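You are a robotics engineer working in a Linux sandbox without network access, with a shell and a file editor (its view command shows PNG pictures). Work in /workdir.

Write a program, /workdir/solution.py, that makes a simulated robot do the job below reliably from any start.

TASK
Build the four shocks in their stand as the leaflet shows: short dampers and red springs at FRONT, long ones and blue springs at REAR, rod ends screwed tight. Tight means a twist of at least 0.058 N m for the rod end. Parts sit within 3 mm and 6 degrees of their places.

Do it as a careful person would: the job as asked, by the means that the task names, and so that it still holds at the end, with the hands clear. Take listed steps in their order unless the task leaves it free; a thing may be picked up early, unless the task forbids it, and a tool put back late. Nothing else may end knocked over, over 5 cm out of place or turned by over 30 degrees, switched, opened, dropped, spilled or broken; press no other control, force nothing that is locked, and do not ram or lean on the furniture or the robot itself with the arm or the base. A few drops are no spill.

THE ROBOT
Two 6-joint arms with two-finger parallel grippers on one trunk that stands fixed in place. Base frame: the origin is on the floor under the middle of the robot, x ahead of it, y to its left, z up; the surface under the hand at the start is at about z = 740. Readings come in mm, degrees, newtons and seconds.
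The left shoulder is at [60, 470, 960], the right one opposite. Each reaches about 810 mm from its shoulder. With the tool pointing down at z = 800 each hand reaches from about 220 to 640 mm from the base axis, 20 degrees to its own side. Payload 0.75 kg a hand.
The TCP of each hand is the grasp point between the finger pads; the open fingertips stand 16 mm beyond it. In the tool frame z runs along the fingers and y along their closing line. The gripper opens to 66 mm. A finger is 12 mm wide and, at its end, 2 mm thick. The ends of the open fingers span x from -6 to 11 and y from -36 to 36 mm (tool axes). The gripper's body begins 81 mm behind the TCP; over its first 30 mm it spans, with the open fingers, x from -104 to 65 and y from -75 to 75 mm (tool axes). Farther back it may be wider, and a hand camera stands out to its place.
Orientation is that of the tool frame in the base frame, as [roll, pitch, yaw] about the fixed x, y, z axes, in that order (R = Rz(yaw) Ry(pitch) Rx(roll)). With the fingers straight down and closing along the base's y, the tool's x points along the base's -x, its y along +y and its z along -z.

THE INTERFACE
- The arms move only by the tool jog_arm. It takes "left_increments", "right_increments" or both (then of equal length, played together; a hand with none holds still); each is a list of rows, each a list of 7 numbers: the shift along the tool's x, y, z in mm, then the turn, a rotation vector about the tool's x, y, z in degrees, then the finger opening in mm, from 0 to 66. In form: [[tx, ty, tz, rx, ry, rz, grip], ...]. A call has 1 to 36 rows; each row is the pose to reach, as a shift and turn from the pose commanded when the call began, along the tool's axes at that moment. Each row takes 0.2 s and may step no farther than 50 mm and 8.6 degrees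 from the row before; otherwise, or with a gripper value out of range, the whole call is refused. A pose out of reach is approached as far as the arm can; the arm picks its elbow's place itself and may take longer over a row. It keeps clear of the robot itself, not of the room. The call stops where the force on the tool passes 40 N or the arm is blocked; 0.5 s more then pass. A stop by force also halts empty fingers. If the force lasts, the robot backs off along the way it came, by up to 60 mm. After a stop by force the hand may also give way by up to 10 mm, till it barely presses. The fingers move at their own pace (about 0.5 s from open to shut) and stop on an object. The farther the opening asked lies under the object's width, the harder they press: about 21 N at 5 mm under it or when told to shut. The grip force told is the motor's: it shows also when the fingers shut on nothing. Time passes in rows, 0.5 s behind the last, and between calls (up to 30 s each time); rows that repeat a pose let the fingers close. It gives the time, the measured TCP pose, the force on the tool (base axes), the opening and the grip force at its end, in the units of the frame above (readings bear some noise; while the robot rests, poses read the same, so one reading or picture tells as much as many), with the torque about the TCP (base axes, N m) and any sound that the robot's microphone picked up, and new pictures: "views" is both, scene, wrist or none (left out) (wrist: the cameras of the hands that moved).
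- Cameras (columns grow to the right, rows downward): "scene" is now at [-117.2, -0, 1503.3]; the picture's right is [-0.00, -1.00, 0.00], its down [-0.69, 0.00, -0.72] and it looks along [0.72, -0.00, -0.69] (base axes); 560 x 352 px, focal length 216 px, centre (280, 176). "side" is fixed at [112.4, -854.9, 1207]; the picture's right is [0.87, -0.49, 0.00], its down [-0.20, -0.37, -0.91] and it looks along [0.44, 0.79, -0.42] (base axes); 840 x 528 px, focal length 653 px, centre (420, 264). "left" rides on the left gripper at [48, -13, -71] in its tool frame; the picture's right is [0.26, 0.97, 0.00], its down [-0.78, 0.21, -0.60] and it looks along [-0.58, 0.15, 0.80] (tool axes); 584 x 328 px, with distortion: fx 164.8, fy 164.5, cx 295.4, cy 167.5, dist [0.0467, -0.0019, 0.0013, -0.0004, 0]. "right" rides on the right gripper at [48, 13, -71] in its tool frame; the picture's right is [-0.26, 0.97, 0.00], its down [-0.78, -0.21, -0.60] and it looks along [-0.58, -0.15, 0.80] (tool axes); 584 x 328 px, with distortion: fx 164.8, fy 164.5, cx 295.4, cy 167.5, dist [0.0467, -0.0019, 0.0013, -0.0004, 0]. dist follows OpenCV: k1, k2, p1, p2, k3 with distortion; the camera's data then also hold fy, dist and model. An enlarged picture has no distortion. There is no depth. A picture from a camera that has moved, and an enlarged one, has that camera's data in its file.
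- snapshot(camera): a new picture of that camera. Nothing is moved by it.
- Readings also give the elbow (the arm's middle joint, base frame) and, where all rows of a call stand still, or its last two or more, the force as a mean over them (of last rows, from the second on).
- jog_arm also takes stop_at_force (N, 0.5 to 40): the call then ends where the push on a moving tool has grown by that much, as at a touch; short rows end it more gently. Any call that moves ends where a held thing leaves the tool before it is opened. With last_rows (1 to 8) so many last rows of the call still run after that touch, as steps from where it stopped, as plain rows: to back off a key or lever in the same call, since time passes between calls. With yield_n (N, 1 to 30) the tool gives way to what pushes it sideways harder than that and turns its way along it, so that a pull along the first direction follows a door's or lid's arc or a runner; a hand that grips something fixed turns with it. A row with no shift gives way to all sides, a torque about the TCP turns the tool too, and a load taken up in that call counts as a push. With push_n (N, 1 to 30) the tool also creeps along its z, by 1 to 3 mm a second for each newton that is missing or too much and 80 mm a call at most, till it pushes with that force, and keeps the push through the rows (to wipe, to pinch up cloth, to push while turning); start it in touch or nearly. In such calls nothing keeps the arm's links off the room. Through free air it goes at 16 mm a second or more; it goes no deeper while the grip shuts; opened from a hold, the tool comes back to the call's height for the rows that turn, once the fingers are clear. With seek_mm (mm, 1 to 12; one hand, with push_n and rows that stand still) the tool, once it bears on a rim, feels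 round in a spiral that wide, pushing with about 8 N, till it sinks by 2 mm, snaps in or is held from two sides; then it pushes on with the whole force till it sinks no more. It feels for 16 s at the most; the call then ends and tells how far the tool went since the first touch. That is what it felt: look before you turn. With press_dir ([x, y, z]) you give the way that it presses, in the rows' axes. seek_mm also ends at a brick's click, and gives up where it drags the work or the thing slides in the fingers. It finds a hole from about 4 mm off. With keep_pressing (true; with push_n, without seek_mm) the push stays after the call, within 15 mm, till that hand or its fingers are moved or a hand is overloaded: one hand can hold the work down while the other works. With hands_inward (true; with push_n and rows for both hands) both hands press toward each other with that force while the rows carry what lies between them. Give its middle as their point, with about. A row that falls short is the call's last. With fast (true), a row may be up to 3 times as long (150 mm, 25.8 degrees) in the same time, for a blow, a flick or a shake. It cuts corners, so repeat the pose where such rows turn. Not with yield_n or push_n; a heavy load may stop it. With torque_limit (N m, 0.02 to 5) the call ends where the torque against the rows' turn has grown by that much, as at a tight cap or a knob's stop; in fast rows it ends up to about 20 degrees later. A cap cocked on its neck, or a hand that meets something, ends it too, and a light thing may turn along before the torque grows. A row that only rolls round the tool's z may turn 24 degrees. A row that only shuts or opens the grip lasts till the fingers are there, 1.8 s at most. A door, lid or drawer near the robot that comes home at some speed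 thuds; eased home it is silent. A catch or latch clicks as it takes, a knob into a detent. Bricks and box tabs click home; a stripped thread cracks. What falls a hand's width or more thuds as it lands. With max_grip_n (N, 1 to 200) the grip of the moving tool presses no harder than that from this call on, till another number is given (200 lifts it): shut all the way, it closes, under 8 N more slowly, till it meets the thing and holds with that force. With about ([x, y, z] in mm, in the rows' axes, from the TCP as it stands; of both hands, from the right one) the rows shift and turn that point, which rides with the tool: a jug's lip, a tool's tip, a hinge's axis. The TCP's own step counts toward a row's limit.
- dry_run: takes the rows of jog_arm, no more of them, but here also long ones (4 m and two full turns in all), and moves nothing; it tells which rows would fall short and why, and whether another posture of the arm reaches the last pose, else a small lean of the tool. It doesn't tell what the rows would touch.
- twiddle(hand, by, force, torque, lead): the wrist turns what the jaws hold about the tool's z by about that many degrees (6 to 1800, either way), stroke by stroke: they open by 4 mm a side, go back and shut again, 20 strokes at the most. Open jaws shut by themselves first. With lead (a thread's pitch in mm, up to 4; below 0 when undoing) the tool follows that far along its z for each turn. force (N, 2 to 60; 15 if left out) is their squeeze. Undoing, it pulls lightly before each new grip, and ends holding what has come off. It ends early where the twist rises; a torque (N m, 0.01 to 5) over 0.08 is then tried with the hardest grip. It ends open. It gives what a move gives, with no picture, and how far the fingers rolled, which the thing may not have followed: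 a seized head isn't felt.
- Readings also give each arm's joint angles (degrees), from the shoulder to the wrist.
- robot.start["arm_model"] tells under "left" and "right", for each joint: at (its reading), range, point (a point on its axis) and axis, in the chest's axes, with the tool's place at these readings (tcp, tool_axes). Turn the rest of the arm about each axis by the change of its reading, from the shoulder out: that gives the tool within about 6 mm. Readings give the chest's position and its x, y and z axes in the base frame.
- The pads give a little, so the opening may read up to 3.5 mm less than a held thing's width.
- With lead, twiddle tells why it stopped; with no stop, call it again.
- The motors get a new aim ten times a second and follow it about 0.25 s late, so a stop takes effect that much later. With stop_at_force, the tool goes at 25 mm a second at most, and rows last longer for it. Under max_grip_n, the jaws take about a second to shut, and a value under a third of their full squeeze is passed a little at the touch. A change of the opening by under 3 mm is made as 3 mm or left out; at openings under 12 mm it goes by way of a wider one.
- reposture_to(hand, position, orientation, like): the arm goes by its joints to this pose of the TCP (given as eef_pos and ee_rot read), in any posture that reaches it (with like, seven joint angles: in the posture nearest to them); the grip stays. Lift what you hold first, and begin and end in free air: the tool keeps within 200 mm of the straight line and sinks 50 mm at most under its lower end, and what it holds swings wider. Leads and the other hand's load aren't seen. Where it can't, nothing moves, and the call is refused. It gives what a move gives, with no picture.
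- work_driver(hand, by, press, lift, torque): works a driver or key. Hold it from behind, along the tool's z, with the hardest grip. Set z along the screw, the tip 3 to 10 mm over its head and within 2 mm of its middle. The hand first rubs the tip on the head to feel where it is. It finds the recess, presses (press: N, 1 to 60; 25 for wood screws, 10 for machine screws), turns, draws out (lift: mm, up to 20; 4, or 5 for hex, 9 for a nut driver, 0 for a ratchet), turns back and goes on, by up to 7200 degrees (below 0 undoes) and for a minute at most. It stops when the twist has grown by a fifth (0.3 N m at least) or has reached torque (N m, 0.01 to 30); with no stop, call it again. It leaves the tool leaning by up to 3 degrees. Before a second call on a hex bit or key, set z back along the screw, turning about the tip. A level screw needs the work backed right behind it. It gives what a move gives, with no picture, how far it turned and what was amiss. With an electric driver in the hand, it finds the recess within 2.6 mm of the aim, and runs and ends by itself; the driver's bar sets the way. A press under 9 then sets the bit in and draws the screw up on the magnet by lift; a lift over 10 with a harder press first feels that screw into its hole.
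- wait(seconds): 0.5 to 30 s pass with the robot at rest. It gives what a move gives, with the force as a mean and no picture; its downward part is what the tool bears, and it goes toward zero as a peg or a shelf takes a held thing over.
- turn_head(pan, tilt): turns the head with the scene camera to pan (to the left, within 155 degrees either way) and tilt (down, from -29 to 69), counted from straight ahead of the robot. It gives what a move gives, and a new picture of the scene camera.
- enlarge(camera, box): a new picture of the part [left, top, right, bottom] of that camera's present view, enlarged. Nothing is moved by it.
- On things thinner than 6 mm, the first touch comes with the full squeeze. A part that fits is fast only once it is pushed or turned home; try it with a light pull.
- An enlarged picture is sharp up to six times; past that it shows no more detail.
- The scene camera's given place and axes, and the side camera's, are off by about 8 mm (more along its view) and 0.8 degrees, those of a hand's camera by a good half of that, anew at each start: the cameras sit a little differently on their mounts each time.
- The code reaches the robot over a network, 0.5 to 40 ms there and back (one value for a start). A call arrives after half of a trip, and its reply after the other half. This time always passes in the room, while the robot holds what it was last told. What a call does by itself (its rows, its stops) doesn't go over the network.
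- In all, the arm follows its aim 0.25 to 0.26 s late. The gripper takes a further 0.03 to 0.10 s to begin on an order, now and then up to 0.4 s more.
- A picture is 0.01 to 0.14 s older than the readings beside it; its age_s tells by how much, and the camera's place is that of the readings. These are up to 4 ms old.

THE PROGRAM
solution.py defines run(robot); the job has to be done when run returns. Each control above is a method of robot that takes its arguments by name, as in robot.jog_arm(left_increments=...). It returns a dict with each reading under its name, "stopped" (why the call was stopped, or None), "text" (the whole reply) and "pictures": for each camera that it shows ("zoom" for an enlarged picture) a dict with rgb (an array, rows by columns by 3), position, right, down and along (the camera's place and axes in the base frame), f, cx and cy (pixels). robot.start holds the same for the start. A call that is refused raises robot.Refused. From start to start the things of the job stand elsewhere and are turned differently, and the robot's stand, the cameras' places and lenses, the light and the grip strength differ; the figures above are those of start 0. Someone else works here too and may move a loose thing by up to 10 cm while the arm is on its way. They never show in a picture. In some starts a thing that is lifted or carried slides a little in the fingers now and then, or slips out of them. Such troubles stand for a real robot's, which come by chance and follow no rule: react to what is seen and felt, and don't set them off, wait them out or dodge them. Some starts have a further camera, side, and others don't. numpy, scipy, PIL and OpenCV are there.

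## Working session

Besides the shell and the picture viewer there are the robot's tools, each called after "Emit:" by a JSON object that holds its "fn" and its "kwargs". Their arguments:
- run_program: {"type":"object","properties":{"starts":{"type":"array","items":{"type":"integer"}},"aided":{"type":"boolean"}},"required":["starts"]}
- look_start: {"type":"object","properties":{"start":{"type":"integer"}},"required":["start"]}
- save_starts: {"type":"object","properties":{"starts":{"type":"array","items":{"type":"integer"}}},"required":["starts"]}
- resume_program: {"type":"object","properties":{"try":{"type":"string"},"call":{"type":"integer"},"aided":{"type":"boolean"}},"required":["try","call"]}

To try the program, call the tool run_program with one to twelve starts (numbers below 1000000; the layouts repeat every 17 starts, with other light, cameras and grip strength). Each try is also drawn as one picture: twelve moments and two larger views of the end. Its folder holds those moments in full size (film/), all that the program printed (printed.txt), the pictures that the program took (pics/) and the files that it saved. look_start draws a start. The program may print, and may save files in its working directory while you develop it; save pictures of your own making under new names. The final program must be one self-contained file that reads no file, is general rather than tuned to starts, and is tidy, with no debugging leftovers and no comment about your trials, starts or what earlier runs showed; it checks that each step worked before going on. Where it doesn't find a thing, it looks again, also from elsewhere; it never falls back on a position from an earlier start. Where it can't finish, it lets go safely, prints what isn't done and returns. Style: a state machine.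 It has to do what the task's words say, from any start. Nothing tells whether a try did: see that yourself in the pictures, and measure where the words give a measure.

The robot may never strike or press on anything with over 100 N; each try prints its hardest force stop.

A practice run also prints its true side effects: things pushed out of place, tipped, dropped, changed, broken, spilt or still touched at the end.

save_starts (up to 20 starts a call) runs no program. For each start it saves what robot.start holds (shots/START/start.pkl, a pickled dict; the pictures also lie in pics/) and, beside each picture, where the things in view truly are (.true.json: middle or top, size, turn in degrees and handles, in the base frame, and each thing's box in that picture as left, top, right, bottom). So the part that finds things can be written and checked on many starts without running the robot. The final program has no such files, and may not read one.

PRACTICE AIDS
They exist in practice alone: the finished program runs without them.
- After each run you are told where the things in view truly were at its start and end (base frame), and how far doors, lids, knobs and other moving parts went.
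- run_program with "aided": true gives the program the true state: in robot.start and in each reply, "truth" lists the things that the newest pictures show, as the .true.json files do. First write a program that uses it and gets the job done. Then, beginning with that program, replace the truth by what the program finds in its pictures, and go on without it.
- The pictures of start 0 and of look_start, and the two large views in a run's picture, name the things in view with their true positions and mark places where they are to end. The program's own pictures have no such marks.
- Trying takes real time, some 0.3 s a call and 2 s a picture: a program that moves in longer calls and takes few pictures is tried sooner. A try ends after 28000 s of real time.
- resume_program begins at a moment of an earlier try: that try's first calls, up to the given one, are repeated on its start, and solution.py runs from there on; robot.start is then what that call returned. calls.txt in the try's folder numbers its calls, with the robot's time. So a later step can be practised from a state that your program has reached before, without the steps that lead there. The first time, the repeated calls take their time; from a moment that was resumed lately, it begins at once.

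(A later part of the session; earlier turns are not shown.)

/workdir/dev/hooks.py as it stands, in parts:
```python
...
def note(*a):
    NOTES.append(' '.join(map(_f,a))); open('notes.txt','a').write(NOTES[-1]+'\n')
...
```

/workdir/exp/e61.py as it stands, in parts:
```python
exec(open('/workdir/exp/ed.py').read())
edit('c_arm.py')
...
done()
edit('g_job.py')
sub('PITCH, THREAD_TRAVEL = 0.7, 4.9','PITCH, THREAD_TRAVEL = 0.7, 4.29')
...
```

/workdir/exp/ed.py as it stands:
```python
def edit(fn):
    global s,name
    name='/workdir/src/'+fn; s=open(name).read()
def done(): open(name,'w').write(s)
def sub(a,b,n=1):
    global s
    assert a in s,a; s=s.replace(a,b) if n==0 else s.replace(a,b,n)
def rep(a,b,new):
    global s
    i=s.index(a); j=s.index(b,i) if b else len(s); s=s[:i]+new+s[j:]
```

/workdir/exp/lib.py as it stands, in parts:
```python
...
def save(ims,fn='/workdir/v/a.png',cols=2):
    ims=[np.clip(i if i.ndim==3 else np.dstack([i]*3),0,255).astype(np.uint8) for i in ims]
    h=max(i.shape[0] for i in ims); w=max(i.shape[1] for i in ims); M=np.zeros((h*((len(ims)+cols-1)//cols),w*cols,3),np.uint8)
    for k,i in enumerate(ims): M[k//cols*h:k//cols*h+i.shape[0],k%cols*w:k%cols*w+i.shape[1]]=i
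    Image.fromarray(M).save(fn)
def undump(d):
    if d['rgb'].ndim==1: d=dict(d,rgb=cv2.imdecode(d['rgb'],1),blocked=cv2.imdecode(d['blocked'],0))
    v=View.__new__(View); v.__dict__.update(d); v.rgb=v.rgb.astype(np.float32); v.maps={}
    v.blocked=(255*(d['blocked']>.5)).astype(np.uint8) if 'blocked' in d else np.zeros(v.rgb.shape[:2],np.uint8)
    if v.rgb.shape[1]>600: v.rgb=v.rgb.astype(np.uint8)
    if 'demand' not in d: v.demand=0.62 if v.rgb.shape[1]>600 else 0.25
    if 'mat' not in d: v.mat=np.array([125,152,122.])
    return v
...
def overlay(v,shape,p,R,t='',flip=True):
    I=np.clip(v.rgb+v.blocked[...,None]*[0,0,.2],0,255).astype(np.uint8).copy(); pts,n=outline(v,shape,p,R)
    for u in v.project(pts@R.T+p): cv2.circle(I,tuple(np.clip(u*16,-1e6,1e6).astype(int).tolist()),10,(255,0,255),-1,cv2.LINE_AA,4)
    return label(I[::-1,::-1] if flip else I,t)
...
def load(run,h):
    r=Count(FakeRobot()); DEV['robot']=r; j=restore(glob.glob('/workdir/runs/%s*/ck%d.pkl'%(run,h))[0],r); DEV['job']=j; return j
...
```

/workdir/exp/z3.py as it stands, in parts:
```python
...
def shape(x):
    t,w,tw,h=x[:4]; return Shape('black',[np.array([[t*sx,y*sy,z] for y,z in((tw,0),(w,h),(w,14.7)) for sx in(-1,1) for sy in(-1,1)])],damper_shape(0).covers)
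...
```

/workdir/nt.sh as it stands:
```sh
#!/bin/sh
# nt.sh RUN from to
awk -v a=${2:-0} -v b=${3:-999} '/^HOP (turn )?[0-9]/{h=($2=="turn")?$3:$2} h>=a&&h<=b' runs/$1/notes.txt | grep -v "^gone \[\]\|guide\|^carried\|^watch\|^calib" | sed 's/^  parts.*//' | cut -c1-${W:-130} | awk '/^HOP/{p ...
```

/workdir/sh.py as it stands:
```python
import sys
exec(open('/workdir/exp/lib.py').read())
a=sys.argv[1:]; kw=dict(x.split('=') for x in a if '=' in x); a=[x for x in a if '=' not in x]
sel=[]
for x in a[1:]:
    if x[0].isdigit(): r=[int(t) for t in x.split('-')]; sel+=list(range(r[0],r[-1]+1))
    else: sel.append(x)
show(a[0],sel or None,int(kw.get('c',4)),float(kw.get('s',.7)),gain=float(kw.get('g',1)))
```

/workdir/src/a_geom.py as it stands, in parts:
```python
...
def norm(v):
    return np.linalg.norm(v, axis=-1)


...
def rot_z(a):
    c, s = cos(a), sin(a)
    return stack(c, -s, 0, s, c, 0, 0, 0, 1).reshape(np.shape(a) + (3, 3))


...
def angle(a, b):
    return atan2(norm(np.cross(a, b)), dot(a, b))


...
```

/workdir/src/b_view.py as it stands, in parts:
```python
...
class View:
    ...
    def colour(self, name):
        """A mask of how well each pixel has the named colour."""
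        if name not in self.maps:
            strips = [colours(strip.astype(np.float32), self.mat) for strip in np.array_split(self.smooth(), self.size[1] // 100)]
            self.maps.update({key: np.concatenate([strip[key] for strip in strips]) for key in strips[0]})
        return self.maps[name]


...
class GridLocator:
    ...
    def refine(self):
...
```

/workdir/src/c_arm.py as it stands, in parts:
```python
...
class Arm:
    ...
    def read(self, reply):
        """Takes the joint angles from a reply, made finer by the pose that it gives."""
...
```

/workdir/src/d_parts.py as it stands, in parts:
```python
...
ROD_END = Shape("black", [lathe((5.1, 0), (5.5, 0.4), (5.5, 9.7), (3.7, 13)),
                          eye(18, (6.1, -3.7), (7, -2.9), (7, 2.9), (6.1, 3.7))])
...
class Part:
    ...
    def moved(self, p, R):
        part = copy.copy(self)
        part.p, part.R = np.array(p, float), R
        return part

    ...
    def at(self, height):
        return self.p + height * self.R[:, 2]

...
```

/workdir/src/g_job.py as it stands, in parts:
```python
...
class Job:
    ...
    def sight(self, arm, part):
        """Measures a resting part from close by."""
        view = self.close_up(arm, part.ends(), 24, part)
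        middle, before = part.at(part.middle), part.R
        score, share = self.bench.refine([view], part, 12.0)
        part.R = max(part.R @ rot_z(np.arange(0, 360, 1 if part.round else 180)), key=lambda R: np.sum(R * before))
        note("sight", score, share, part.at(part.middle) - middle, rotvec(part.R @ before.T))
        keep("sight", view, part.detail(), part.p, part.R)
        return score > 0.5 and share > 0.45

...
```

```bash
cd /workdir; python3 sh.py 061_start87 h23_sight h25_sight h26_sight h28_sight h33_sight h38_sight c=3 s=.9; cat src/d_sight.py; sed -n 1,110p src/b_view.py
```

```text
# ---------------------------------------------------------------- fitting shapes to pictures

def evidence(view, shape, point):
    """Where the picture has the shape's colour; a spring's coils are closed into one patch."""
    colour = view.colour(shape.colour)
    if shape.solid:
        return colour
    reach = 7.0 * view.scale(point)
    key = shape.colour, round(np.log(reach) * 4)
    if key not in view.maps:
        pad = int(reach) + 2
        away = cv2.distanceTransform(np.pad(colour < 128, pad, constant_values=True).astype(np.uint8), cv2.DIST_L2, 5)
        depth = cv2.distanceTransform((away < reach).astype(np.uint8), cv2.DIST_L2, 5)[pad:-pad, pad:-pad]
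        view.maps[key] = cv2.GaussianBlur(as_bytes(ramp(depth - reach, -1.0, 1.0)), (0, 0), 1.0)
    return view.maps[key]


def outline(view, shape, p, R, spacing=0.8):
    """Points of the shape (in its own frame) that make its outline in the view, and the outward normals."""
    hulls, from_below = [], shape.creased and (view.p - p) @ R[:, 2] < 7
    for points in shape.pieces[::-1 if from_below else 1] + shape.covers:
        uv = view.project(points @ R.T + p)
        order = cv2.convexHull(uv.astype(np.float32), returnPoints=False)[:, 0]
        along = np.roll(uv[order], -1, 0) - uv[order]
        hulls.append((points[order], uv[order], unit(along[:, ::-1] * [1, -1]), norm(along)))
    found, scale = [], view.scale(p)
    for k, (points, uv, normals, lengths) in enumerate(hulls[:len(shape.pieces)]):
        ends = np.cumsum(lengths)
        at = np.arange(0, ends[-1], max(spacing * scale, ends[-1] / 150))
        edge = np.searchsorted(ends, at, "right")
        share = ((ends[edge] - at) / lengths[edge])[:, None]
        spots = share * points[edge] + (1 - share) * np.roll(points, -1, 0)[edge]
        beyond = view.project(spots @ R.T + p) + 0.3 * scale * normals[edge]
        free = np.ones(len(at), bool)
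        for _, corners, outward, _ in hulls[:k] + ([] if shape.creased else hulls[k + 1:]):
            free &= (beyond @ outward.T - dot(corners, outward)).max(1) > 0
        found.append((spots[free], normals[edge][free]))
    return [np.concatenate(column) for column in zip(*found)]


def match(views, shape, p, R, shifts=np.zeros((1, 3))):
    """For each shift of the pose: how far the shape's colour, or any contrast, ends at its outline (1 at best)."""
    hits, count, whole = 0.0, 0.0, 5
    for view in views:
        if not view.inside(view.project(p), -60 * view.scale(p)):
            continue
        points, normals = outline(view, shape, p, R, spacing=1.6)
        step = ((1.2 if shape.colour else 0.5) * view.scale(p) + 1.0) * normals
        uv = view.project(points @ R.T + p + shifts[:, None])
        seen = view.inside(uv + step) * (1 - sample(view.blocked, uv + step)) * (1 - sample(view.blocked, uv - step))
        if shape.colour:
            inner, outer = (sample(evidence(view, shape, p), uv + side) for side in (-step, step))
            edge = inner * (1 - (0.4 if shape.creased else 0.8) * outer)
        else:
            across, along = (norm(np.log((sample(view.smooth(), uv + side) + 8) / (sample(view.smooth(), uv - side) + 8)))
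                             for side in (step, step[:, ::-1] * [-1, 1]))
            edge = ramp(across - 1.5 * along, 0.01, 0.12)
        hits = hits + (seen * edge).sum(1)
        count, whole = count + seen.sum(1), max(whole, len(points))
    return np.zeros(len(shifts)) + hits / np.maximum(count, views[0].demand * whole * min(len(views), 2))


def spread(radius, step, axes=(X, Y)):
    """Shifts that fill a disc."""
    ticks = step * np.arange(-int(radius / step), int(radius / step) + 1)
    shifts = np.stack(np.meshgrid(ticks, ticks), -1).reshape(-1, 2)
    return shifts[norm(shifts) <= radius] @ np.array(axes)


def search(views, shape, poses, shifts):
    """The best of these poses under the best of these shifts, as (score, p, R)."""
    best = (-1.0, None, None)
    for p, R in poses:
        scores = match(views, shape, p, R, shifts)
        if scores.max() > best[0]:
            best = scores.max(), p + shifts[scores.argmax()], R
    return best


def edges(view, shape, p, R, reach):
    """The outline's points in view, their normals, and where along these the picture has the shape's edge."""
    points, normals = outline(view, shape, p, R)
    scale = view.scale(p)
    uv = view.project(points @ R.T + p)
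    side = int(max(0.35 * scale, 2))
    span = int(max(reach * scale, 2))
    band = uv[:, None] + normals[:, None] * np.arange(-span - side, span + side + 1)[:, None]
    near = slice(span, span + 2 * side + 1)
    seen = view.inside(band[:, near]).all(1) & (sample(view.blocked, band[:, near]).max(1) < 0.5)
    points, normals, uv, band = points[seen], normals[seen], uv[seen], band[seen]
    if not seen.any():
        return points, normals, np.zeros(0), np.zeros(0)
    colour = sample(evidence(view, shape, p), band) if shape.colour else np.ones(band.shape[:2])
    values = np.sqrt(sample(view.rgb, band) / view.mat[1]) if shape.solid else colour[..., None]
    slope = norm(ndimage.gaussian_filter1d(values, max(1.0, 0.08 * scale), axis=1, order=1, mode="nearest"))
    usable = view.inside(band, 2) * (1 - sample(view.blocked, band))
    strength = (slope * usable)[:, side:-side] * colour[:, :-2 * side] * (1 - (0.4 if shape.creased else 0.9) * colour[:, 2 * side:])
    strength *= 1 - 0.4 * np.linspace(-1, 1, 2 * span + 1) ** 2
    peak, rows = strength[:, 1:-1].argmax(1) + 1, np.arange(len(points))
    before, top, after = (slope[rows, peak + side + k] for k in (-1, 0, 1))
    fine = np.clip(0.5 * (before - after) / np.minimum(before - 2 * top + after, -1e-6), -1, 1)
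    quality = np.minimum(strength[rows, peak] / 0.012, 1) ** 2
    return points, normals, dot(uv, normals) + peak - span + fine, quality


def fit(views, shapes, p, R, doubt, pivot=None, frame=np.eye(3), start=None, reaches=(2.5, 1.5, 0.8, 0.5)):
    """Refines a pose by the shapes' edges in the views; returns it and the share of the outline that fits.

    doubt holds the standard errors of the given pose: shifts along the frame's axes and turns round the pivot.
    """
    pivot, doubt = p if pivot is None else pivot, np.array(doubt, float)

    def posed(x):
        turn = rot(frame @ x[3:])
        return pivot + turn @ (p - pivot) + frame @ x[:3], turn @ R

    x, share = np.zeros(6), 0.0
    if start is not None:
        x[3:] = rotvec(start[1] @ R.T) @ frame
        x[:3] = (start[0] - posed(x)[0]) @ frame
    for reach in reaches:
        found = [(view, shape, *edges(view, shape, *posed(x), reach)) for view in views for shape in shapes]
        quality = np.concatenate([item[-1] for item in found])
        if len(quality) < 10:
            return *posed(x), 0.0

        def misfit(x):
            now_p, now_R = posed(x)
            return np.concatenate([(seen - dot(view.project(points @ now_R.T + now_p), normals)) / view.scale(p)
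                                   for view, _, points, normals, seen, _ in found])

        noise = np.concatenate([np.full(len(points), shape.roughness + 0.5 / view.scale(p)) for view, shape, points, *_ in found])
        for step in range(4):
            error = misfit(x)
            slope = np.array([error - misfit(x + 0.01 * e) for e in np.eye(6)]).T / 0.01
            weight = quality / (2 * noise) ** 2 / (1 + (error / np.maximum(reach * 0.6 ** step, 1.5 * noise)) ** 2) ** 2
            x = x + np.linalg.solve(slope.T @ (slope * weight[:, None]) + np.diag(doubt ** -2),
                                    slope.T @ (weight * error) - x / doubt ** 2)
        share = ((np.abs(misfit(x)) < 0.15 + 1.5 * noise) & (quality > 0.3)).mean()
    return *posed(x), share


def locate(views, shape, poses, shifts, doubt, pivot, yaws=(0.0,)):
    """Searches round each pose and fits the likeliest finds, turning them round that height of their axis.

    Returns the best as (p, R, match, share of the outline that fits).
    """
    finds = sorted((search(views, shape, [pose], shifts) for pose in poses), key=lambda find: -find[0])[:5]
    fits = [fit(views, [shape], p, R @ rot_z(yaw), doubt, p + pivot * R[:, 2]) for _, p, R in finds for yaw in yaws]
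    return max(((p, R, match(views, shape, p, R)[0], share) for p, R, share in fits), key=lambda find: find[2] + 2 * find[3])

# ---------------------------------------------------------------- pictures

def sample(image, uv):
    """Bilinear values of image at the pixel positions uv, zero outside it; a mask of bytes reads from 0 to 1."""
    flat = uv.reshape(-1, 2).astype(np.float32)
    count = len(flat)
    flat = np.vstack([flat, np.zeros((512 - count % 512, 2), np.float32)]).reshape(-1, 512, 2)
    values = cv2.remap(image, flat, None, cv2.INTER_LINEAR, borderMode=cv2.BORDER_CONSTANT)
    values = values / np.float32(255 if image.dtype == np.uint8 and image.ndim == 2 else 1)
    return values.reshape((-1,) + image.shape[2:])[:count].reshape(uv.shape[:-1] + image.shape[2:])


def ramp(x, zero, one):
    return np.clip((x - zero) / (one - zero), 0, 1)


def as_bytes(mask):
    return (255 * mask + 0.5).astype(np.uint8)


class View:
    """A picture with its lens and the camera's pose (p, R)."""

    def __init__(self, picture, mat=None):
        self.rgb = picture["rgb"].astype(np.float32)
        self.size = np.array(self.rgb.shape[1::-1])
        self.focal = np.array([picture["f"], picture.get("fy", picture["f"])], float)
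        self.centre = np.array([picture["cx"], picture["cy"]], float) - 0.5
        self.dist = picture.get("dist")
        axes = np.array([picture["right"], picture["down"], picture["along"]], float).T
        self.R = Rotation.from_matrix(axes).as_matrix()
        self.p = np.array(picture["position"], float)
        self.mat = mat_colour(self.rgb) if mat is None else mat
        self.blocked = np.zeros(self.rgb.shape[:2], np.uint8)
        self.maps = {}
        self.demand = 0.62    # the share of an outline that has to be in view for a full match

    def distort(self, xy):
        if self.dist is None:
            return xy
        k1, k2, p1, p2, k3 = self.dist
        x, y = xy[..., 0], xy[..., 1]
        r2 = np.minimum(x * x + y * y, 9.0)
        k = 1 + r2 * (k1 + r2 * (k2 + r2 * k3))
        return np.stack([x * k + 2 * p1 * x * y + p2 * (r2 + 2 * x * x),
                         y * k + p1 * (r2 + 2 * y * y) + 2 * p2 * x * y], -1)

    def pixels(self, local):
        return self.distort(local[..., :2] / np.maximum(local[..., 2:], 1e-3)) * self.focal + self.centre

    def project(self, points):
        return self.pixels((np.asarray(points, float) - self.p) @ self.R)

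    def local_rays(self, uv):
        seen = (np.asarray(uv, float) - self.centre) / self.focal
        xy = seen
        for _ in range(0 if self.dist is None else 12):
            xy = xy + 0.75 * (seen - self.distort(xy))
        return np.concatenate([xy, np.ones_like(xy[..., :1])], -1)

    def rays(self, uv):
        return unit(self.local_rays(uv) @ self.R.T)

    def hit(self, uv, height):
        """Where the rays through uv meet the level plane at that height."""
        rays = self.rays(uv)
        return self.p + rays * ((height - self.p[2]) / np.minimum(rays[..., 2], -1e-3))[..., None]

    def inside(self, uv, margin=0.0):
        return ((uv >= margin) & (uv <= self.size - 1 - margin)).all(-1)

    def scale(self, point):
        """Pixels to the millimetre at that point."""
        return self.focal[0] / max((point - self.p) @ self.R[:, 2], 20.0)

    def lit_like(self, other):
        """Gives this picture the exposure of another one from the same place."""
        uv = np.stack(np.meshgrid(*(np.arange(4, n - 4, 7) for n in self.size)), -1)
        there = other.project(other.p + self.rays(uv))
        both = other.inside(there)
        self.rgb *= (sample(other.rgb, there)[both].mean(0) + 1) / (sample(self.rgb, uv)[both].mean(0) + 1)
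        return self

    def block(self, points, margin):
        """Marks the outline of these points, and so many pixels round it, as hidden."""
        hull = cv2.convexHull(np.clip(self.project(points), -5000, 5000).astype(np.int32))
        cv2.fillConvexPoly(self.blocked, hull, 255)
        cv2.polylines(self.blocked, [hull], True, 255, int(2 * margin) + 1)

    def masked(self, outlines, margin=0.7):
        """A copy with these sets of points, and so many mm round them, hidden."""
        view = copy.copy(self)
        view.blocked = self.blocked.copy()
        for points in outlines:
            view.block(points, margin * view.scale(points.mean(0)))
        return view

    def smooth(self):
        if "smooth" not in self.maps:
            self.maps["smooth"] = cv2.GaussianBlur(self.rgb, (0, 0), 0.8)
        return self.maps["smooth"]

    def colour(self, name):
        """A mask of how well each pixel has the named colour."""
        if name not in self.maps:
            strips = [colours(strip.astype(np.float32), self.mat) for strip in np.array_split(self.smooth(), self.size[1] // 100)]
            self.maps.update({key: np.concatenate([strip[key] for strip in strips]) for key in strips[0]})
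        return self.maps[name]
```

View /workdir/v/a.png

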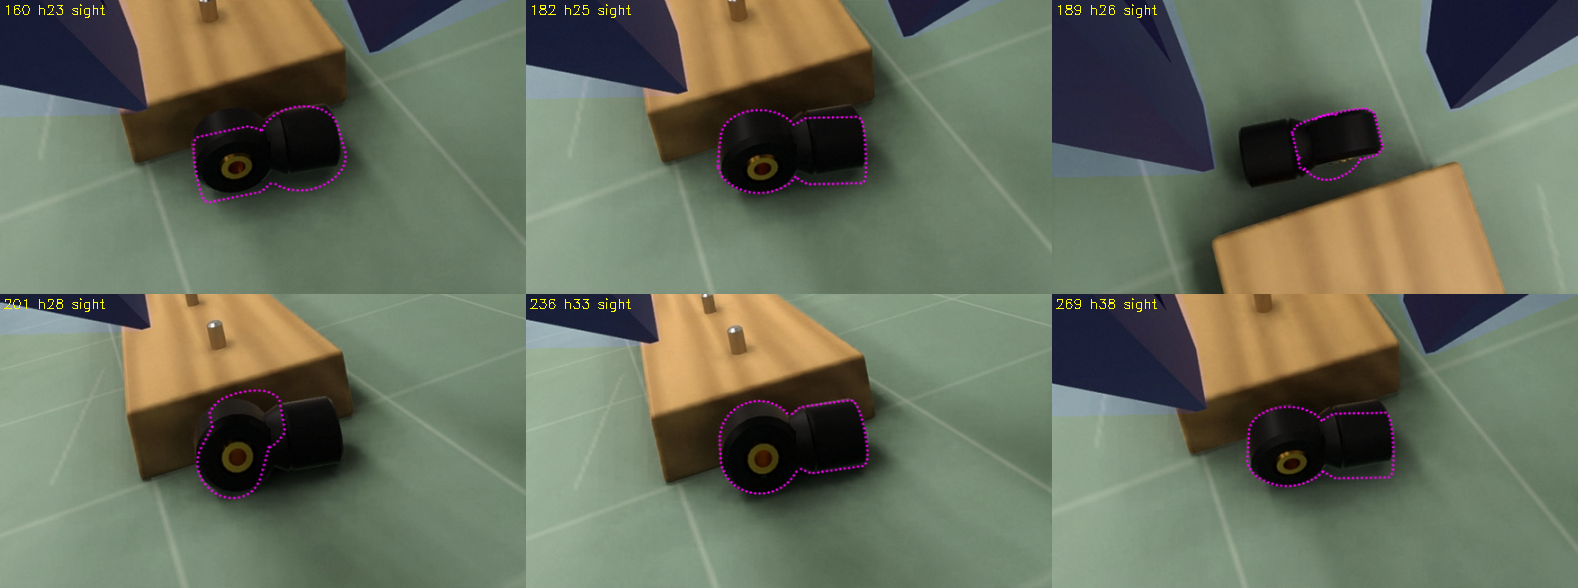

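```bash
cd /workdir; sed -n 110,150p src/b_view.py; cat > exp/k1.py <<'E'
exec(open('/workdir/exp/lib.py').read())
ims=[]
for run,hs in (('061_start87',(23,26,28)),('061_start89',None),('061_start91',None)):
    P=pickle.load(open('/workdir/runs/%s/log.pkl'%run,'rb'))[0]
    if hs is None:
        L=open('/workdir/runs/%s/notes.txt'%run).read().split('\n'); i=[i for i,l in enumerate(L) if 'not where' in l][0]; hs=[int([l for l in L[:i] if l.startswith('HOP')][-1].split()[1])]; print(L[i-3:i])
    for h in hs:
        d,pts,(p,R)=[v for k,v in P.items() if 'h%d sight'%h in k][0]; v=undump(d); print(v.mat)
        ims+=[overlay(v,ROD_END,p,R),(255*(v.rgb/255)**.5)[::-1,::-1],v.colour('black')[::-1,::-1]]
save([cv2.resize(np.ascontiguousarray(i),None,fx=.8,fy=.8,interpolation=cv2.INTER_AREA) for i in ims],cols=3)
E
python3 exp/k1.py
```

```text
def colours(rgb, mat):
    """Masks of the colours that the things have, judged against the mat's colour."""
    light = np.maximum(np.maximum(rgb[..., 0], rgb[..., 1]), rgb[..., 2]) / np.float32(mat[1])
    red, blue = cv2.split(chroma(rgb) - chroma(mat).astype(np.float32))
    lit, tint = ramp(light, 0.2, 0.35), np.abs(red - blue)
    pale = np.maximum(ramp(red + blue, 0.11, 0.22), ramp(light, 1.22, 1.35))
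    return dict(black=as_bytes(ramp(light, 0.56, 0.36) * np.maximum(1 - lit, ramp(tint, 0.7, 0.4))),
                white=as_bytes(ramp(light, 0.7, 0.95) * pale * ramp(tint, 0.45, 0.3)),
                red=as_bytes(lit * ramp(red, 0.4, 0.7) * ramp(blue + 0.25 * red, -0.05, 0.1)),
                blue=as_bytes(lit * ramp(blue, 0.3, 0.55) * ramp(blue - red, 0.3, 0.6)),
                wood=as_bytes(lit * ramp(red, 0.18, 0.28) * ramp(blue, -0.06, -0.16)),
                mat=as_bytes(lit * ramp(np.hypot(red, blue), 0.17, 0.1) * (1 - pale)))


def chroma(rgb):
    """Red and blue against green, on a log scale that leaves out the brightness."""
    logs = np.log(np.maximum(rgb, 0) + 6)
    return logs[..., ::2] - logs[..., 1:2]


def mat_colour(picture):
    """The mat's colour in this picture: the middle of the greenest large share of its pixels."""
    rgb = cv2.blur(picture, (5, 5))[::4, ::4].reshape(-1, 3)
    tint = chroma(rgb)
    green = (rgb[:, 1] > 55) & (tint[:, 0] < 0.02) & (tint[:, 1] < -0.02) & (tint.min(1) > -0.7)
    if green.sum() < 30:
        return np.array([115.0, 150.0, 120.0])
    rgb, tint = rgb[green], tint[green]
    greenest = tint.sum(1) < np.percentile(tint.sum(1), 15) + 0.1
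    return np.median(rgb[greenest], axis=0)


class GridLocator:
    """Finds a camera's pose over the mat from the mat's grid lines."""

    def __init__(self, view):
        self.view = view
        mat = view.mat
        smooth = cv2.GaussianBlur(view.rgb, (0, 0), 1.0)
        green = (norm(chroma(smooth) - chroma(mat)) < 0.13) & (smooth[..., 1] > 0.45 * mat[1])
[124.48 143.16 119.8 ]
[133.16 151.8  127.4 ]
[128.26 146.8  123.68]
['  parts D(563,352,68) d(557,304,60) d(571,399,60) D(550,257,68) c(407,-43,7) S(376,173,36) c(581,-346,7) s(455,241,28) c(753,-324,7) S(437,304,37) e(530,-277,25) e(509,-241,26) s(446,366,28) e_(576,-84,4) c(354,-72,7) e_(358,-146,4)', 'HOP 3 e_(571,-82) R 162/-35>120/60(355,0) c21 @225', 'sight 0.00 0.00 (0.0,-12.0,3.9) (14.8,94.2,13.5)']
[75.4  97.46 87.84]
['check 0.76 0.88 (0.5,-0.1,-0.5) (0.2,-0.5,-0.0)', 'HOP 15 e_(416,-133) R 127/-40>120/55(355,0) c16 @851', 'sight 0.00 0.10 (-10.4,-2.2,3.7) (44.1,87.0,38.8)']
[110.84 147.72 136.32]
```

View /workdir/v/a.png

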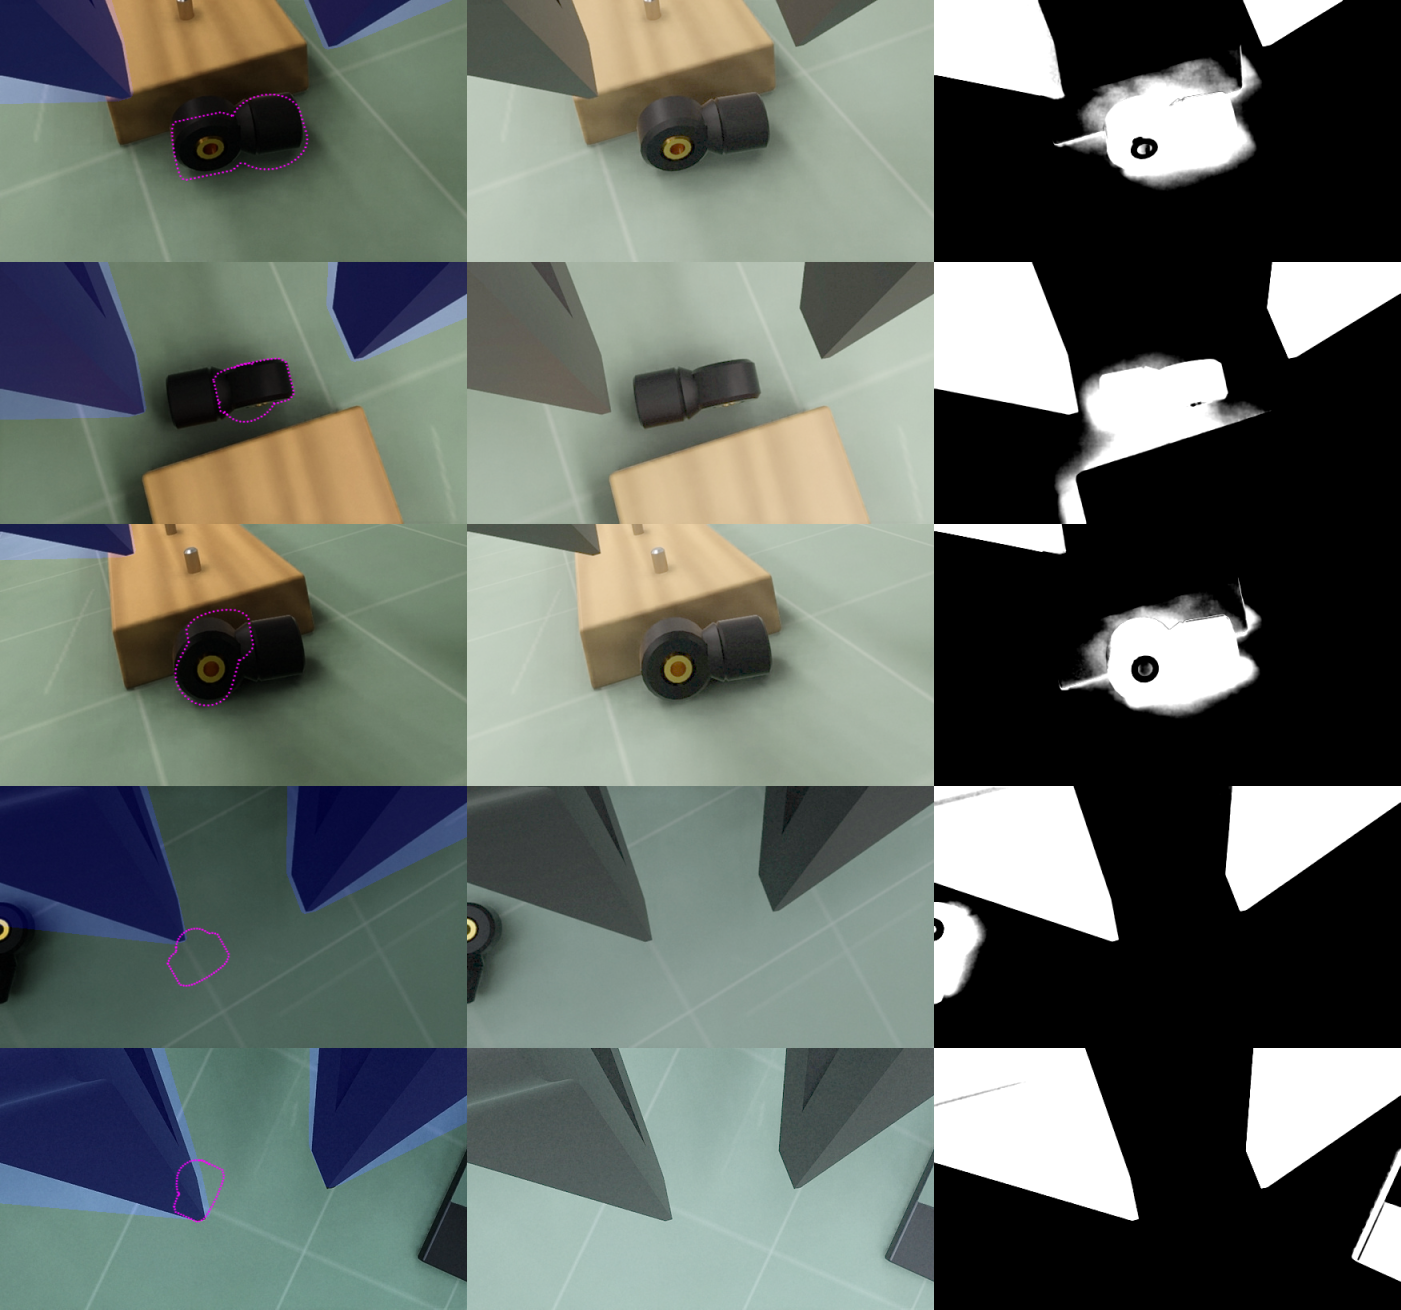

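```bash
cd /workdir; sed -n 50,80p exp/lib.py; cat > exp/k2.py <<'E'
exec(open('/workdir/exp/lib.py').read())
ims=[]
for run,hs in (('061_start87',(23,25,26,28,31,34,36,21,39)),('060_start70',(21,))):
    P=pickle.load(open('/workdir/runs/%s/log.pkl'%run,'rb'))[0]
    for h in hs:
        j=load(run,h); d,pts,(p,R)=[v for k,v in P.items() if 'h%d sight'%h in k][0]; o=[]
        part0=min((x for x in j.bench.loose if x.kind=='rod end'),key=lambda x:norm(x.p-p))
        for f in (1,.7,.5):
            v=undump(d); v.mat=v.mat*f; part=part0.moved(part0.p,part0.R); s=j.bench.refine([v],part,12.)
            o.append('%.2f %.2f %.1f %3.0f'%(*s,norm(part.at(9)-part0.at(9)),angle(part.R[:,2],part0.R[:,2])))
        print(run,h,' | '.join(o))
E
python3 exp/k2.py
```

```text
            for u in v.project(pts): cv2.circle(I,tuple(np.clip(u*16,-1e6,1e6).astype(int).tolist()),12,(255,0,255),-1,cv2.LINE_AA,4)
        ims.append(label(cv2.resize(I[::-1,::-1] if I.shape[1]==584 else I,None,fx=sc,fy=sc,interpolation=cv2.INTER_AREA),k))
    save(ims,fn,cols)
class FakeRobot:
    def __init__(s,n=0): s.start=pickle.load(open('/workdir/shots/%d/start.pkl'%n,'rb')); s.Refused=Exception
def table(c,tilts,lo=-90,hi=90):
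    m=(SPINS>=lo)&(SPINS<=hi); print('   ',' '.join('%3d'%x for x in SPINS[m]))
    for t,r in zip(tilts,c): print('%3d'%t,' '.join('  .' if x>=NEVER else '%3d'%x for x in r[m]))
def pano(n,ks=(0,)):
    o=pickle.load(open(sorted(glob.glob('/workdir/runs/*_start%d/pano.pkl'%n))[-1],'rb')); return [undump(o[s,k]) for k in ks for s in('left','right')],o['cal']
def cmap(v):
    C=dict(black=(255,0,255),white=(255,255,255),red=(255,0,0),blue=(0,80,255),wood=(200,150,0),mat=(0,70,0))
    return sum(v.colour(k)[...,None]/255*np.array(c) for k,c in C.items())
def things(n): return json.load(open('/workdir/shots/%d/pics/000_scene.true.json'%(n%17)))['things']
def compare(B,n):
    out=[]; left=list(B.loose)
    for t in things(n):
        c=np.array(t['centre'])-[0,0,740]; nm=t['name'].replace('spring cup','cup'); cand=[p for p in left if str(p)==nm]
        p=min(cand,key=lambda p:norm(p.at(p.height/2)-c),default=None)
        if p is None or norm(p.at(p.height/2)-c)>15: out.append('MISSING %s %s'%(nm,c)); continue
        left.remove(p); tilt=angle(p.R[:,2],Z); e=p.at(p.height/2)-c
        if abs(e[2])>2.5 or abs(tilt-t['tilt'])>6.5 or norm(e)>9: out.append('%s %s err %s tilt %.0f/%d'%(nm,c,e.round(),tilt,t['tilt']))
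        elif nm=='rod end' and tilt<10 and abs(wrap(atan2(p.R[1,0],p.R[0,0])-t['yaw']-90,180))>12: out.append('yaw %s %.0f'%(c,wrap(atan2(p.R[1,0],p.R[0,0])-t['yaw']-90,180)))
    return out+['EXTRA %s %s'%(p,p.p.round()) for p in left]
def wides(n):
    o=pickle.load(open(sorted(glob.glob('/workdir/runs/*_start%d/pano.pkl'%n))[-1],'rb')); return [undump(o[s,k,'w']) for k in (0,1,2) for s in('left','right')]
def load(run,h):
    r=Count(FakeRobot()); DEV['robot']=r; j=restore(glob.glob('/workdir/runs/%s*/ck%d.pkl'%(run,h))[0],r); DEV['job']=j; return j
def pics(run,name):
    P=pickle.load(open(glob.glob('/workdir/runs/%s*/log.pkl'%run)[0],'rb'))[0]
    return [(undump(v[0]),*v[2]) for k,v in P.items() if name.replace('_',' ') in k+' ']
061_start87 23 0.46 0.44 6.2 165 | 0.70 0.78 0.8   2 | 0.83 0.84 0.3   0
061_start87 25 0.42 0.56 1.5   5 | 0.71 0.77 0.9   3 | 0.87 0.85 0.4   0
061_start87 26 0.58 0.69 7.4  85 | 0.79 0.98 0.4   0 | 0.99 0.98 0.4   0
061_start87 28 0.56 0.38 7.2 168 | 0.73 0.81 0.9   4 | 0.66 0.79 0.7   3
061_start87 31 0.45 0.54 9.1 111 | 0.71 0.91 0.3   2 | 0.88 0.59 2.1  25
061_start87 34 0.51 0.41 8.8  85 | 0.74 0.84 0.1   1 | 0.98 0.84 0.1   1
061_start87 36 0.52 0.68 7.6  85 | 0.76 0.86 0.0   2 | 0.98 0.85 0.1   2
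061_start87 21 0.92 0.75 2.1   1 | 0.99 0.78 2.3   0 | 0.90 0.58 1.6   0
061_start87 39 0.74 0.88 1.0   2 | 0.67 0.73 0.5   1 | 0.61 0.54 0.5   2
060_start70 21 0.55 0.96 0.3   1 | 0.84 0.78 0.7   2 | 0.90 0.83 0.3   1
```

```bash
cd /workdir; cat > exp/e62.py <<'E'
exec(open('/workdir/exp/ed.py').read())
edit('b_view.py')
sub('''    def smooth(self):''','''    def shaded(self):
        """A copy in which only deeper darkness counts as black, for things that lie in a shadow."""
        view = copy.copy(self)
        view.mat, view.maps = 0.6 * self.mat, {}
        return view

    def smooth(self):''')
done()
edit('g_job.py')
rep('        score, share = self.bench.refine([view], part, 12.0)','        note("sight"','''        twins = {seen: copy.copy(part) for seen in [view] + [view.shaded()] * (part.shape.colour == "black")}
        score, share, twin = max(((*self.bench.refine([seen], twin, 12.0), twin) for seen, twin in twins.items()),
                                 key=lambda find: find[0] + 2 * find[1])
        part.p, part.R = twin.p, max(twin.R @ rot_z(np.arange(0, 360, 1 if part.round else 180)), key=lambda R: np.sum(R * before))
''')
done()
E
python3 exp/e62.py; for r in 90 91; do grep -n -B9 -A6 'not between' runs/061_start$r/notes.txt | grep -v 'guide\|watch\|carried' | cut -c1-200; done; grep -B7 -A12 'STOPPED' runs/061_start95/notes.txt | cut -c1-150 | grep -v 'gone\|guide\|watch'
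```

```text
247-grip 12.9
252-gauge 0.92 0.99 (-0.7,-0.2,0.6) (2.2,-0.4,-7.1)
253-wide 0.60
254-depth 1.8 17:(-0.0,0.4,1.1)(2.1,0.5,-1.8)
255-first (0.5,-2.3,0.2) 12.9
256:TROUBLE screw the rod end is not between the fingers
257-HOP turn 21 e(505,184) L 98/20>8/20#0 c1 @1932
259-seated 1.0 0.99 (-0.1,0.0,-0.4) 0.27
260-cupoff 0.91 0.16
261-screwed 1 2 -628.6 
262-   10>-82 e1.3 g7.0/7.0 t2 | 10>-82 e1.5 g12.9/12.9 t0 | 10>-82 e1.0 g7.0/7.0 t-2 | 10>-82 e1.5 g12.9/12.9 t1 | 10>-82 e1.4 g7.0/7.0 t2 | 10>-82 e1.4 g12.9/12.9 t3 | 10>-82 e0.9 g7.0/7.0 t3 | 10>-
270-grip 12.9
275-gauge 1.00 1.0 (-0.8,-0.1,0.1) (-1.6,1.7,7.8)
276-wide 0.04
277-depth 2.3 17:(0.0,-0.2,2.1)(1.0,0.6,-2.3)
278-first (0.2,-0.2,0.2) 12.9
279:TROUBLE screw the rod end is not between the fingers
280-HOP turn 23 e(505,-27) R 180/35>90/35#2 c2 @1863
282-seated 0.51 0.41 (5.8,7.4,5.6) 3.2
283-seated 0.49 0.41 (6.1,7.6,5.5) 2.3
284-seated 0.99 0.95 (10.8,11.2,0.9) 6.6
285-cupoff 0.87 0.48
search 2 []
  parts e_(350,-279,4)
HOP 22 e_(356,-279) R 2/-35>-60/60(355,-140) c16 @1970
sight 1.00 0.98 (-0.1,-0.0,-0.5) (-0.0,-0.0,1.0)
reach 0.80
grip 12.7
STOPPED 1980 stopped in row 15 (right hand): the held thing left the tool; the commanded pose is now the measured one ['run', 'carry', 'travel', 'swin
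SOUND 1980 heard: thud, thud ['travel', 'swing', 'glide', 'send']
TROUBLE carry the right arm was held up: stopped in row 15 (right hand): the held thing left the tool; the commanded pose is now the measured one
search 2 []
  parts e_(624,-617,6)
HOP 23 e_(619,-614) R 151/-25>120/60(355,0) c22 @2017
sight 0.77 0.87 (0.7,-0.2,-0.2) (-0.0,-0.0,0.0)
reach 0.83
grip 7.0
carried 7.0
gauge 1.00 0.84 (1.4,-2.0,-4.7) (0.8,-0.0,4.2)
```

```bash
cd /workdir; h=$(awk '/^HOP [0-9]/{h=$2} /does not go home/{print h}' runs/061_start96/notes.txt); W=90 ./nt.sh 061_start96 $h $((h+3)) | cut -c1-1300; grep -n 'HOP' runs/061_start96/notes.txt | tail -12
```

```text
HOP 18 e(467,-314) R 19/0>120/0(420,-70) c14 @1478; sight 0.82 0.81 (-3.3,-1.8,-0.1) (0,0.0,-1.8); reach 0.86; grip 12.5; gauge 0.69 0.73 (-2.0,2.3,2.7) (11.1,4.5,-1.3); gauge 0.73 0.69 (-2.4,-0.2,1.6) (1.6,5.4,1.7); wide 0.23; depth -4.3 14:(2.4,-0.9,4.3); gauge 0.72 0.69 (-0.2,-0.8,1.3) (-0.5,-0.4,2.2); wide -0.49; depth -5.0 17:(4.4,-1.5,5.0); gauge 0.69 0.73 (-0.4,0.1,-0.2) (-0.4,1.3,2.0); wide -0.92; depth -5.0 12:(-0.6,-0.4,5.0); gauge 0.69 0.74 (0,-0.1,0.1) (-0.4,0.4,-1.1); wide 0.41; depth -5.1 11:(-1.2,-0.2,5.1); gauge 0.71 0.72 (-0.2,-0.2,0.4) (-0.2,0.9,-1.9); wide 0.51; depth -5.1 17:(4.7,-1.2,5.1); gauge 0.69 0.70 (-0.5,-0.5,0.3) (-1.6,1.1,-0.6); wide 0.29; depth -4.9 13:(-0.3,-1.3,4.9); TROUBLE place the rod end does not go home; 
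HOP away e(419,-69) RP18+0 121/-16>53/-15(349,-73) c4 @1628; wide 0.59; laid -4.4; open 45.6; search 2 []; 
HOP 19 e_(366,-76) R 68/50>-75/-35(355,0) c25 @1684; sight 0.90 0.96 (-2.7,-6.7,0.8) (-160.7,55.6,0.7); 
HOP 20 e_(369,-65) L -106/45>-30/-40(355,280) c20 @1688; sight 0.86 0.70 (2.6,6.2,-0.3) (0,0,3.4); reach 0.71; grip 6.9; gauge 1.0 0.98 (0.6,-1.5,-3.0) (-1.9,-0.7,0); wide 0.44; depth -1.0 31:(1.4,0.2,1.7)(0.3,-0.1,1.0); open 37.8; check 0.98 0.94 (0.1,-0.3,-0.2) (0.8,0,0.9); 
HOP 21 e(355,279) L -120/35>0/35#0 c3 @1733; sight 0.94 1.0 (0,-0.5,-0.1) (0,0,0.4); reach 0.59; grip 12.5; gauge 0.68 0.88 (-2.0,-0.9,0) (-2.6,3.4,-3.7); wide 1.1; depth 2.4 18:(-0.1,-0.1,1.1)(1.5,0.7,-2.4); first (0,-1.2,-0.5) 12.5; screwed 24 2 -9.8 ;    2>-90 e1.3 g7.0/7.0 t1 | 2>-90 e1.8 g12.5/12.5 t8 | 2>-90 e1.6 g6.9/6.8 t2 | 2>-90 e1.6; seated 0.95 0.89 (0.1,-0.9,0.3) 1.3; cupoff 0.94 1.4; 
188:HOP 14 c(355,-156) R 98/25>38/25#2 c3 @858
199:HOP 15 c(580,-150) R 91/30>15/30#1 c3 @908
210:HOP 16 e(460,-272) R 8/15>83/15#3 c2 @957
227:HOP 17 e(475,-355) R -147/25>90/25#2 c3 @1210
244:HOP 18 e(467,-314) R 19/0>120/0(420,-70) c14 @1478
270:HOP away e(419,-69) RP18+0 121/-16>53/-15(349,-73) c4 @1628
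278:HOP 19 e_(366,-76) R 68/50>-75/-35(355,0) c25 @1684
280:HOP 20 e_(369,-65) L -106/45>-30/-40(355,280) c20 @1688
291:HOP 21 e(355,279) L -120/35>0/35#0 c3 @1733
308:HOP 22 e_(563,-210) R 66/10>60/10(355,0)_ c36 @1994
320:HOP 23 e_(354,-2) L 59/-40>-120/55(355,70) c24 @2058
332:HOP 24 e(351,68) R 60/25>90/25#1 c9 @2105
```

```bash
cd /workdir; for r in 90 91; do grep -A1 '^screwed [12] ' runs/061_start$r/notes.txt | tail -1 | python3 -c "
import sys,re
l=sys.stdin.read(); l=re.sub(r'\[([^\]]*)\]',lambda m:'%d*'%round(sum(map(int,m.group(1).split('/')))/len(m.group(1).split('/'))),l.strip()); S=l.split(' | '); print(len(S)); print('\n'.join(S[-8:]))"; done; python3 sh.py 061_start96 h18_sight h18_held h18_down h21_seated h24_seated c=5 s=.55; python3 - <<'E'
import pickle
P=pickle.load(open('/workdir/runs/061_start96/log.pkl','rb'))[0]; print([k for k in P if 'h18' in k or 'h21' in k])
E
```

```text
26
10>-82 e0.6 g7.0/7.0 t-4,-3,-4,-3,-4,-4,-3,1,-1,1,3,4,3,6
10>-82 e0.5 g12.9/12.9 t1,-1,-5,-4,9,1,4,-1,2,3,-1,-2,1,2
10>-82 e0.5 g7.0/7.0 t-7,-7,-6,-2,-5,-2,-7,-1,-2,-5,1,-3,-1,5
10>-82 e0.3 g12.9/12.9 t1,-5,1,3,-1,-2,1,3,3,1,1,1,-1,6
10>-82 e1.1 g7.0/7.0 t-1,-1,-2,-2,-1,0,-6,-1,-3,5,2,3,4,5
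10>-42 e0.8 g12.9/12.9 t0,2,16,8,7,9,10,11* MET8
-35>-55 e1.8 g12.9/12.9 t3,7*,8* MET8
-46>-60 e1.4 g12.9/12.9 t5,2,7*,10* MET8
27
92>0 e0.6 g12.9/12.9 t0,-2,-5,-5,-2,-3,-3,-2,2,-3,-2,0,-1,5
92>0 e0.8 g8.2/7.8 t-1,-3,-2,-4,0,0,-3,-5,-3,1,-5,8,5,-3
92>0 e1.2 g12.9/12.9 t-5,0,-1,1,-2,-4,0,-7,-2,-3,0,-3,-1,0
92>0 e0.8 g7.4/7.4 t-3,-4,-5,2,-2,-1,-1,1,0,-1,0,6,2,6
92>33 e1.2 g12.9/12.9 t0,-2,4,4,6,10,7,5*,8* MET5
30>1 e3.4 g12.5/12.5 t0,10,7,13,13
93>54 e1.4 g7.0/7.0 t17,13,17,16,16,16* MET7
63>43 e1.7 g7.4/7.4 t5,3,5*,7*,10* MET7
['146 h18 sight', '147 h18 held', '148 h18 held', '149 h18 held', '150 h18 held', '151 h18 down', '152 h18 held', '153 h18 held', '154 h18 down', '155 h18 held', '156 h18 held', '157 h18 down', '158 h18 held', '159 h18 held', '160 h18 down', '161 h18 held', '162 h18 held', '163 h18 down', '164 h18 held', '165 h18 held', '166 h18 down', '167 h18 pano', '168 h18 pano', '176 h21 sight', '177 h21 guide', '178 h21 guide', '179 h21 held', '180 h21 held', '181 h21 down', '182 h21 seated', '183 h21 seated']
```

View /workdir/v/a.png

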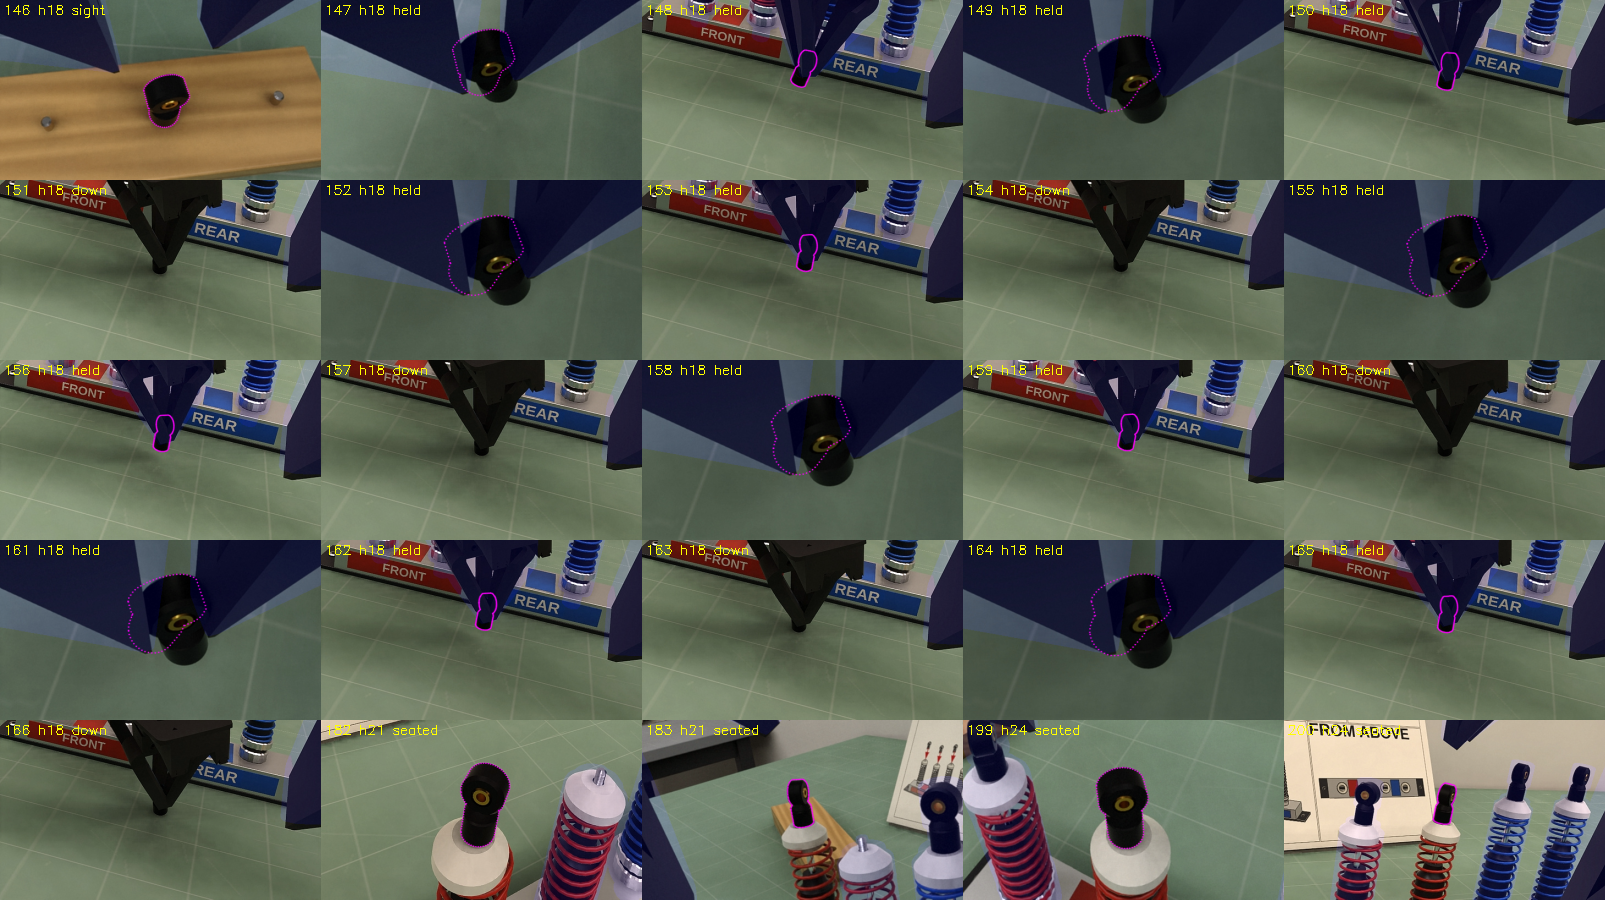

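```bash
cd /workdir; sed -n 1845,1866p runs/061_start91/calls.txt | cut -c1-200; python3 sh.py 061_start91 h23_seated c=4 s=.7;  ls runs/061_start91/film | head -20
```

```text
1845 2499.2 s jog_arm
1846 2499.9 s jog_arm
1847 2500.7 s jog_arm
1848 2501.4 s jog_arm
1849 2502.1 s jog_arm
1850 2502.9 s jog_arm
1851 2503.6 s jog_arm
1852 2504.3 s jog_arm
1853 2505.1 s jog_arm
1854 2507.1 s jog_arm
1855 2508.7 s jog_arm
1856 2510.4 s jog_arm
1857 2511.6 s jog_arm
1858 2512.7 s jog_arm
1859 2513.8 s jog_arm
1860 2515.6 s jog_arm
1861 2520.8 s jog_arm
1862 2520.8 s snapshot
1863 2520.9 s snapshot
1864 2526.3 s jog_arm
1865 2531.6 s jog_arm
1866 2534.2 s wait
00_0s.png
01_59s.png
02_171s.png
03_265s.png
04_515s.png
05_793s.png
06_1099s.png
07_1357s.png
08_1850s.png
09_2274s.png
10_2944s.png
11_3174s.png
```

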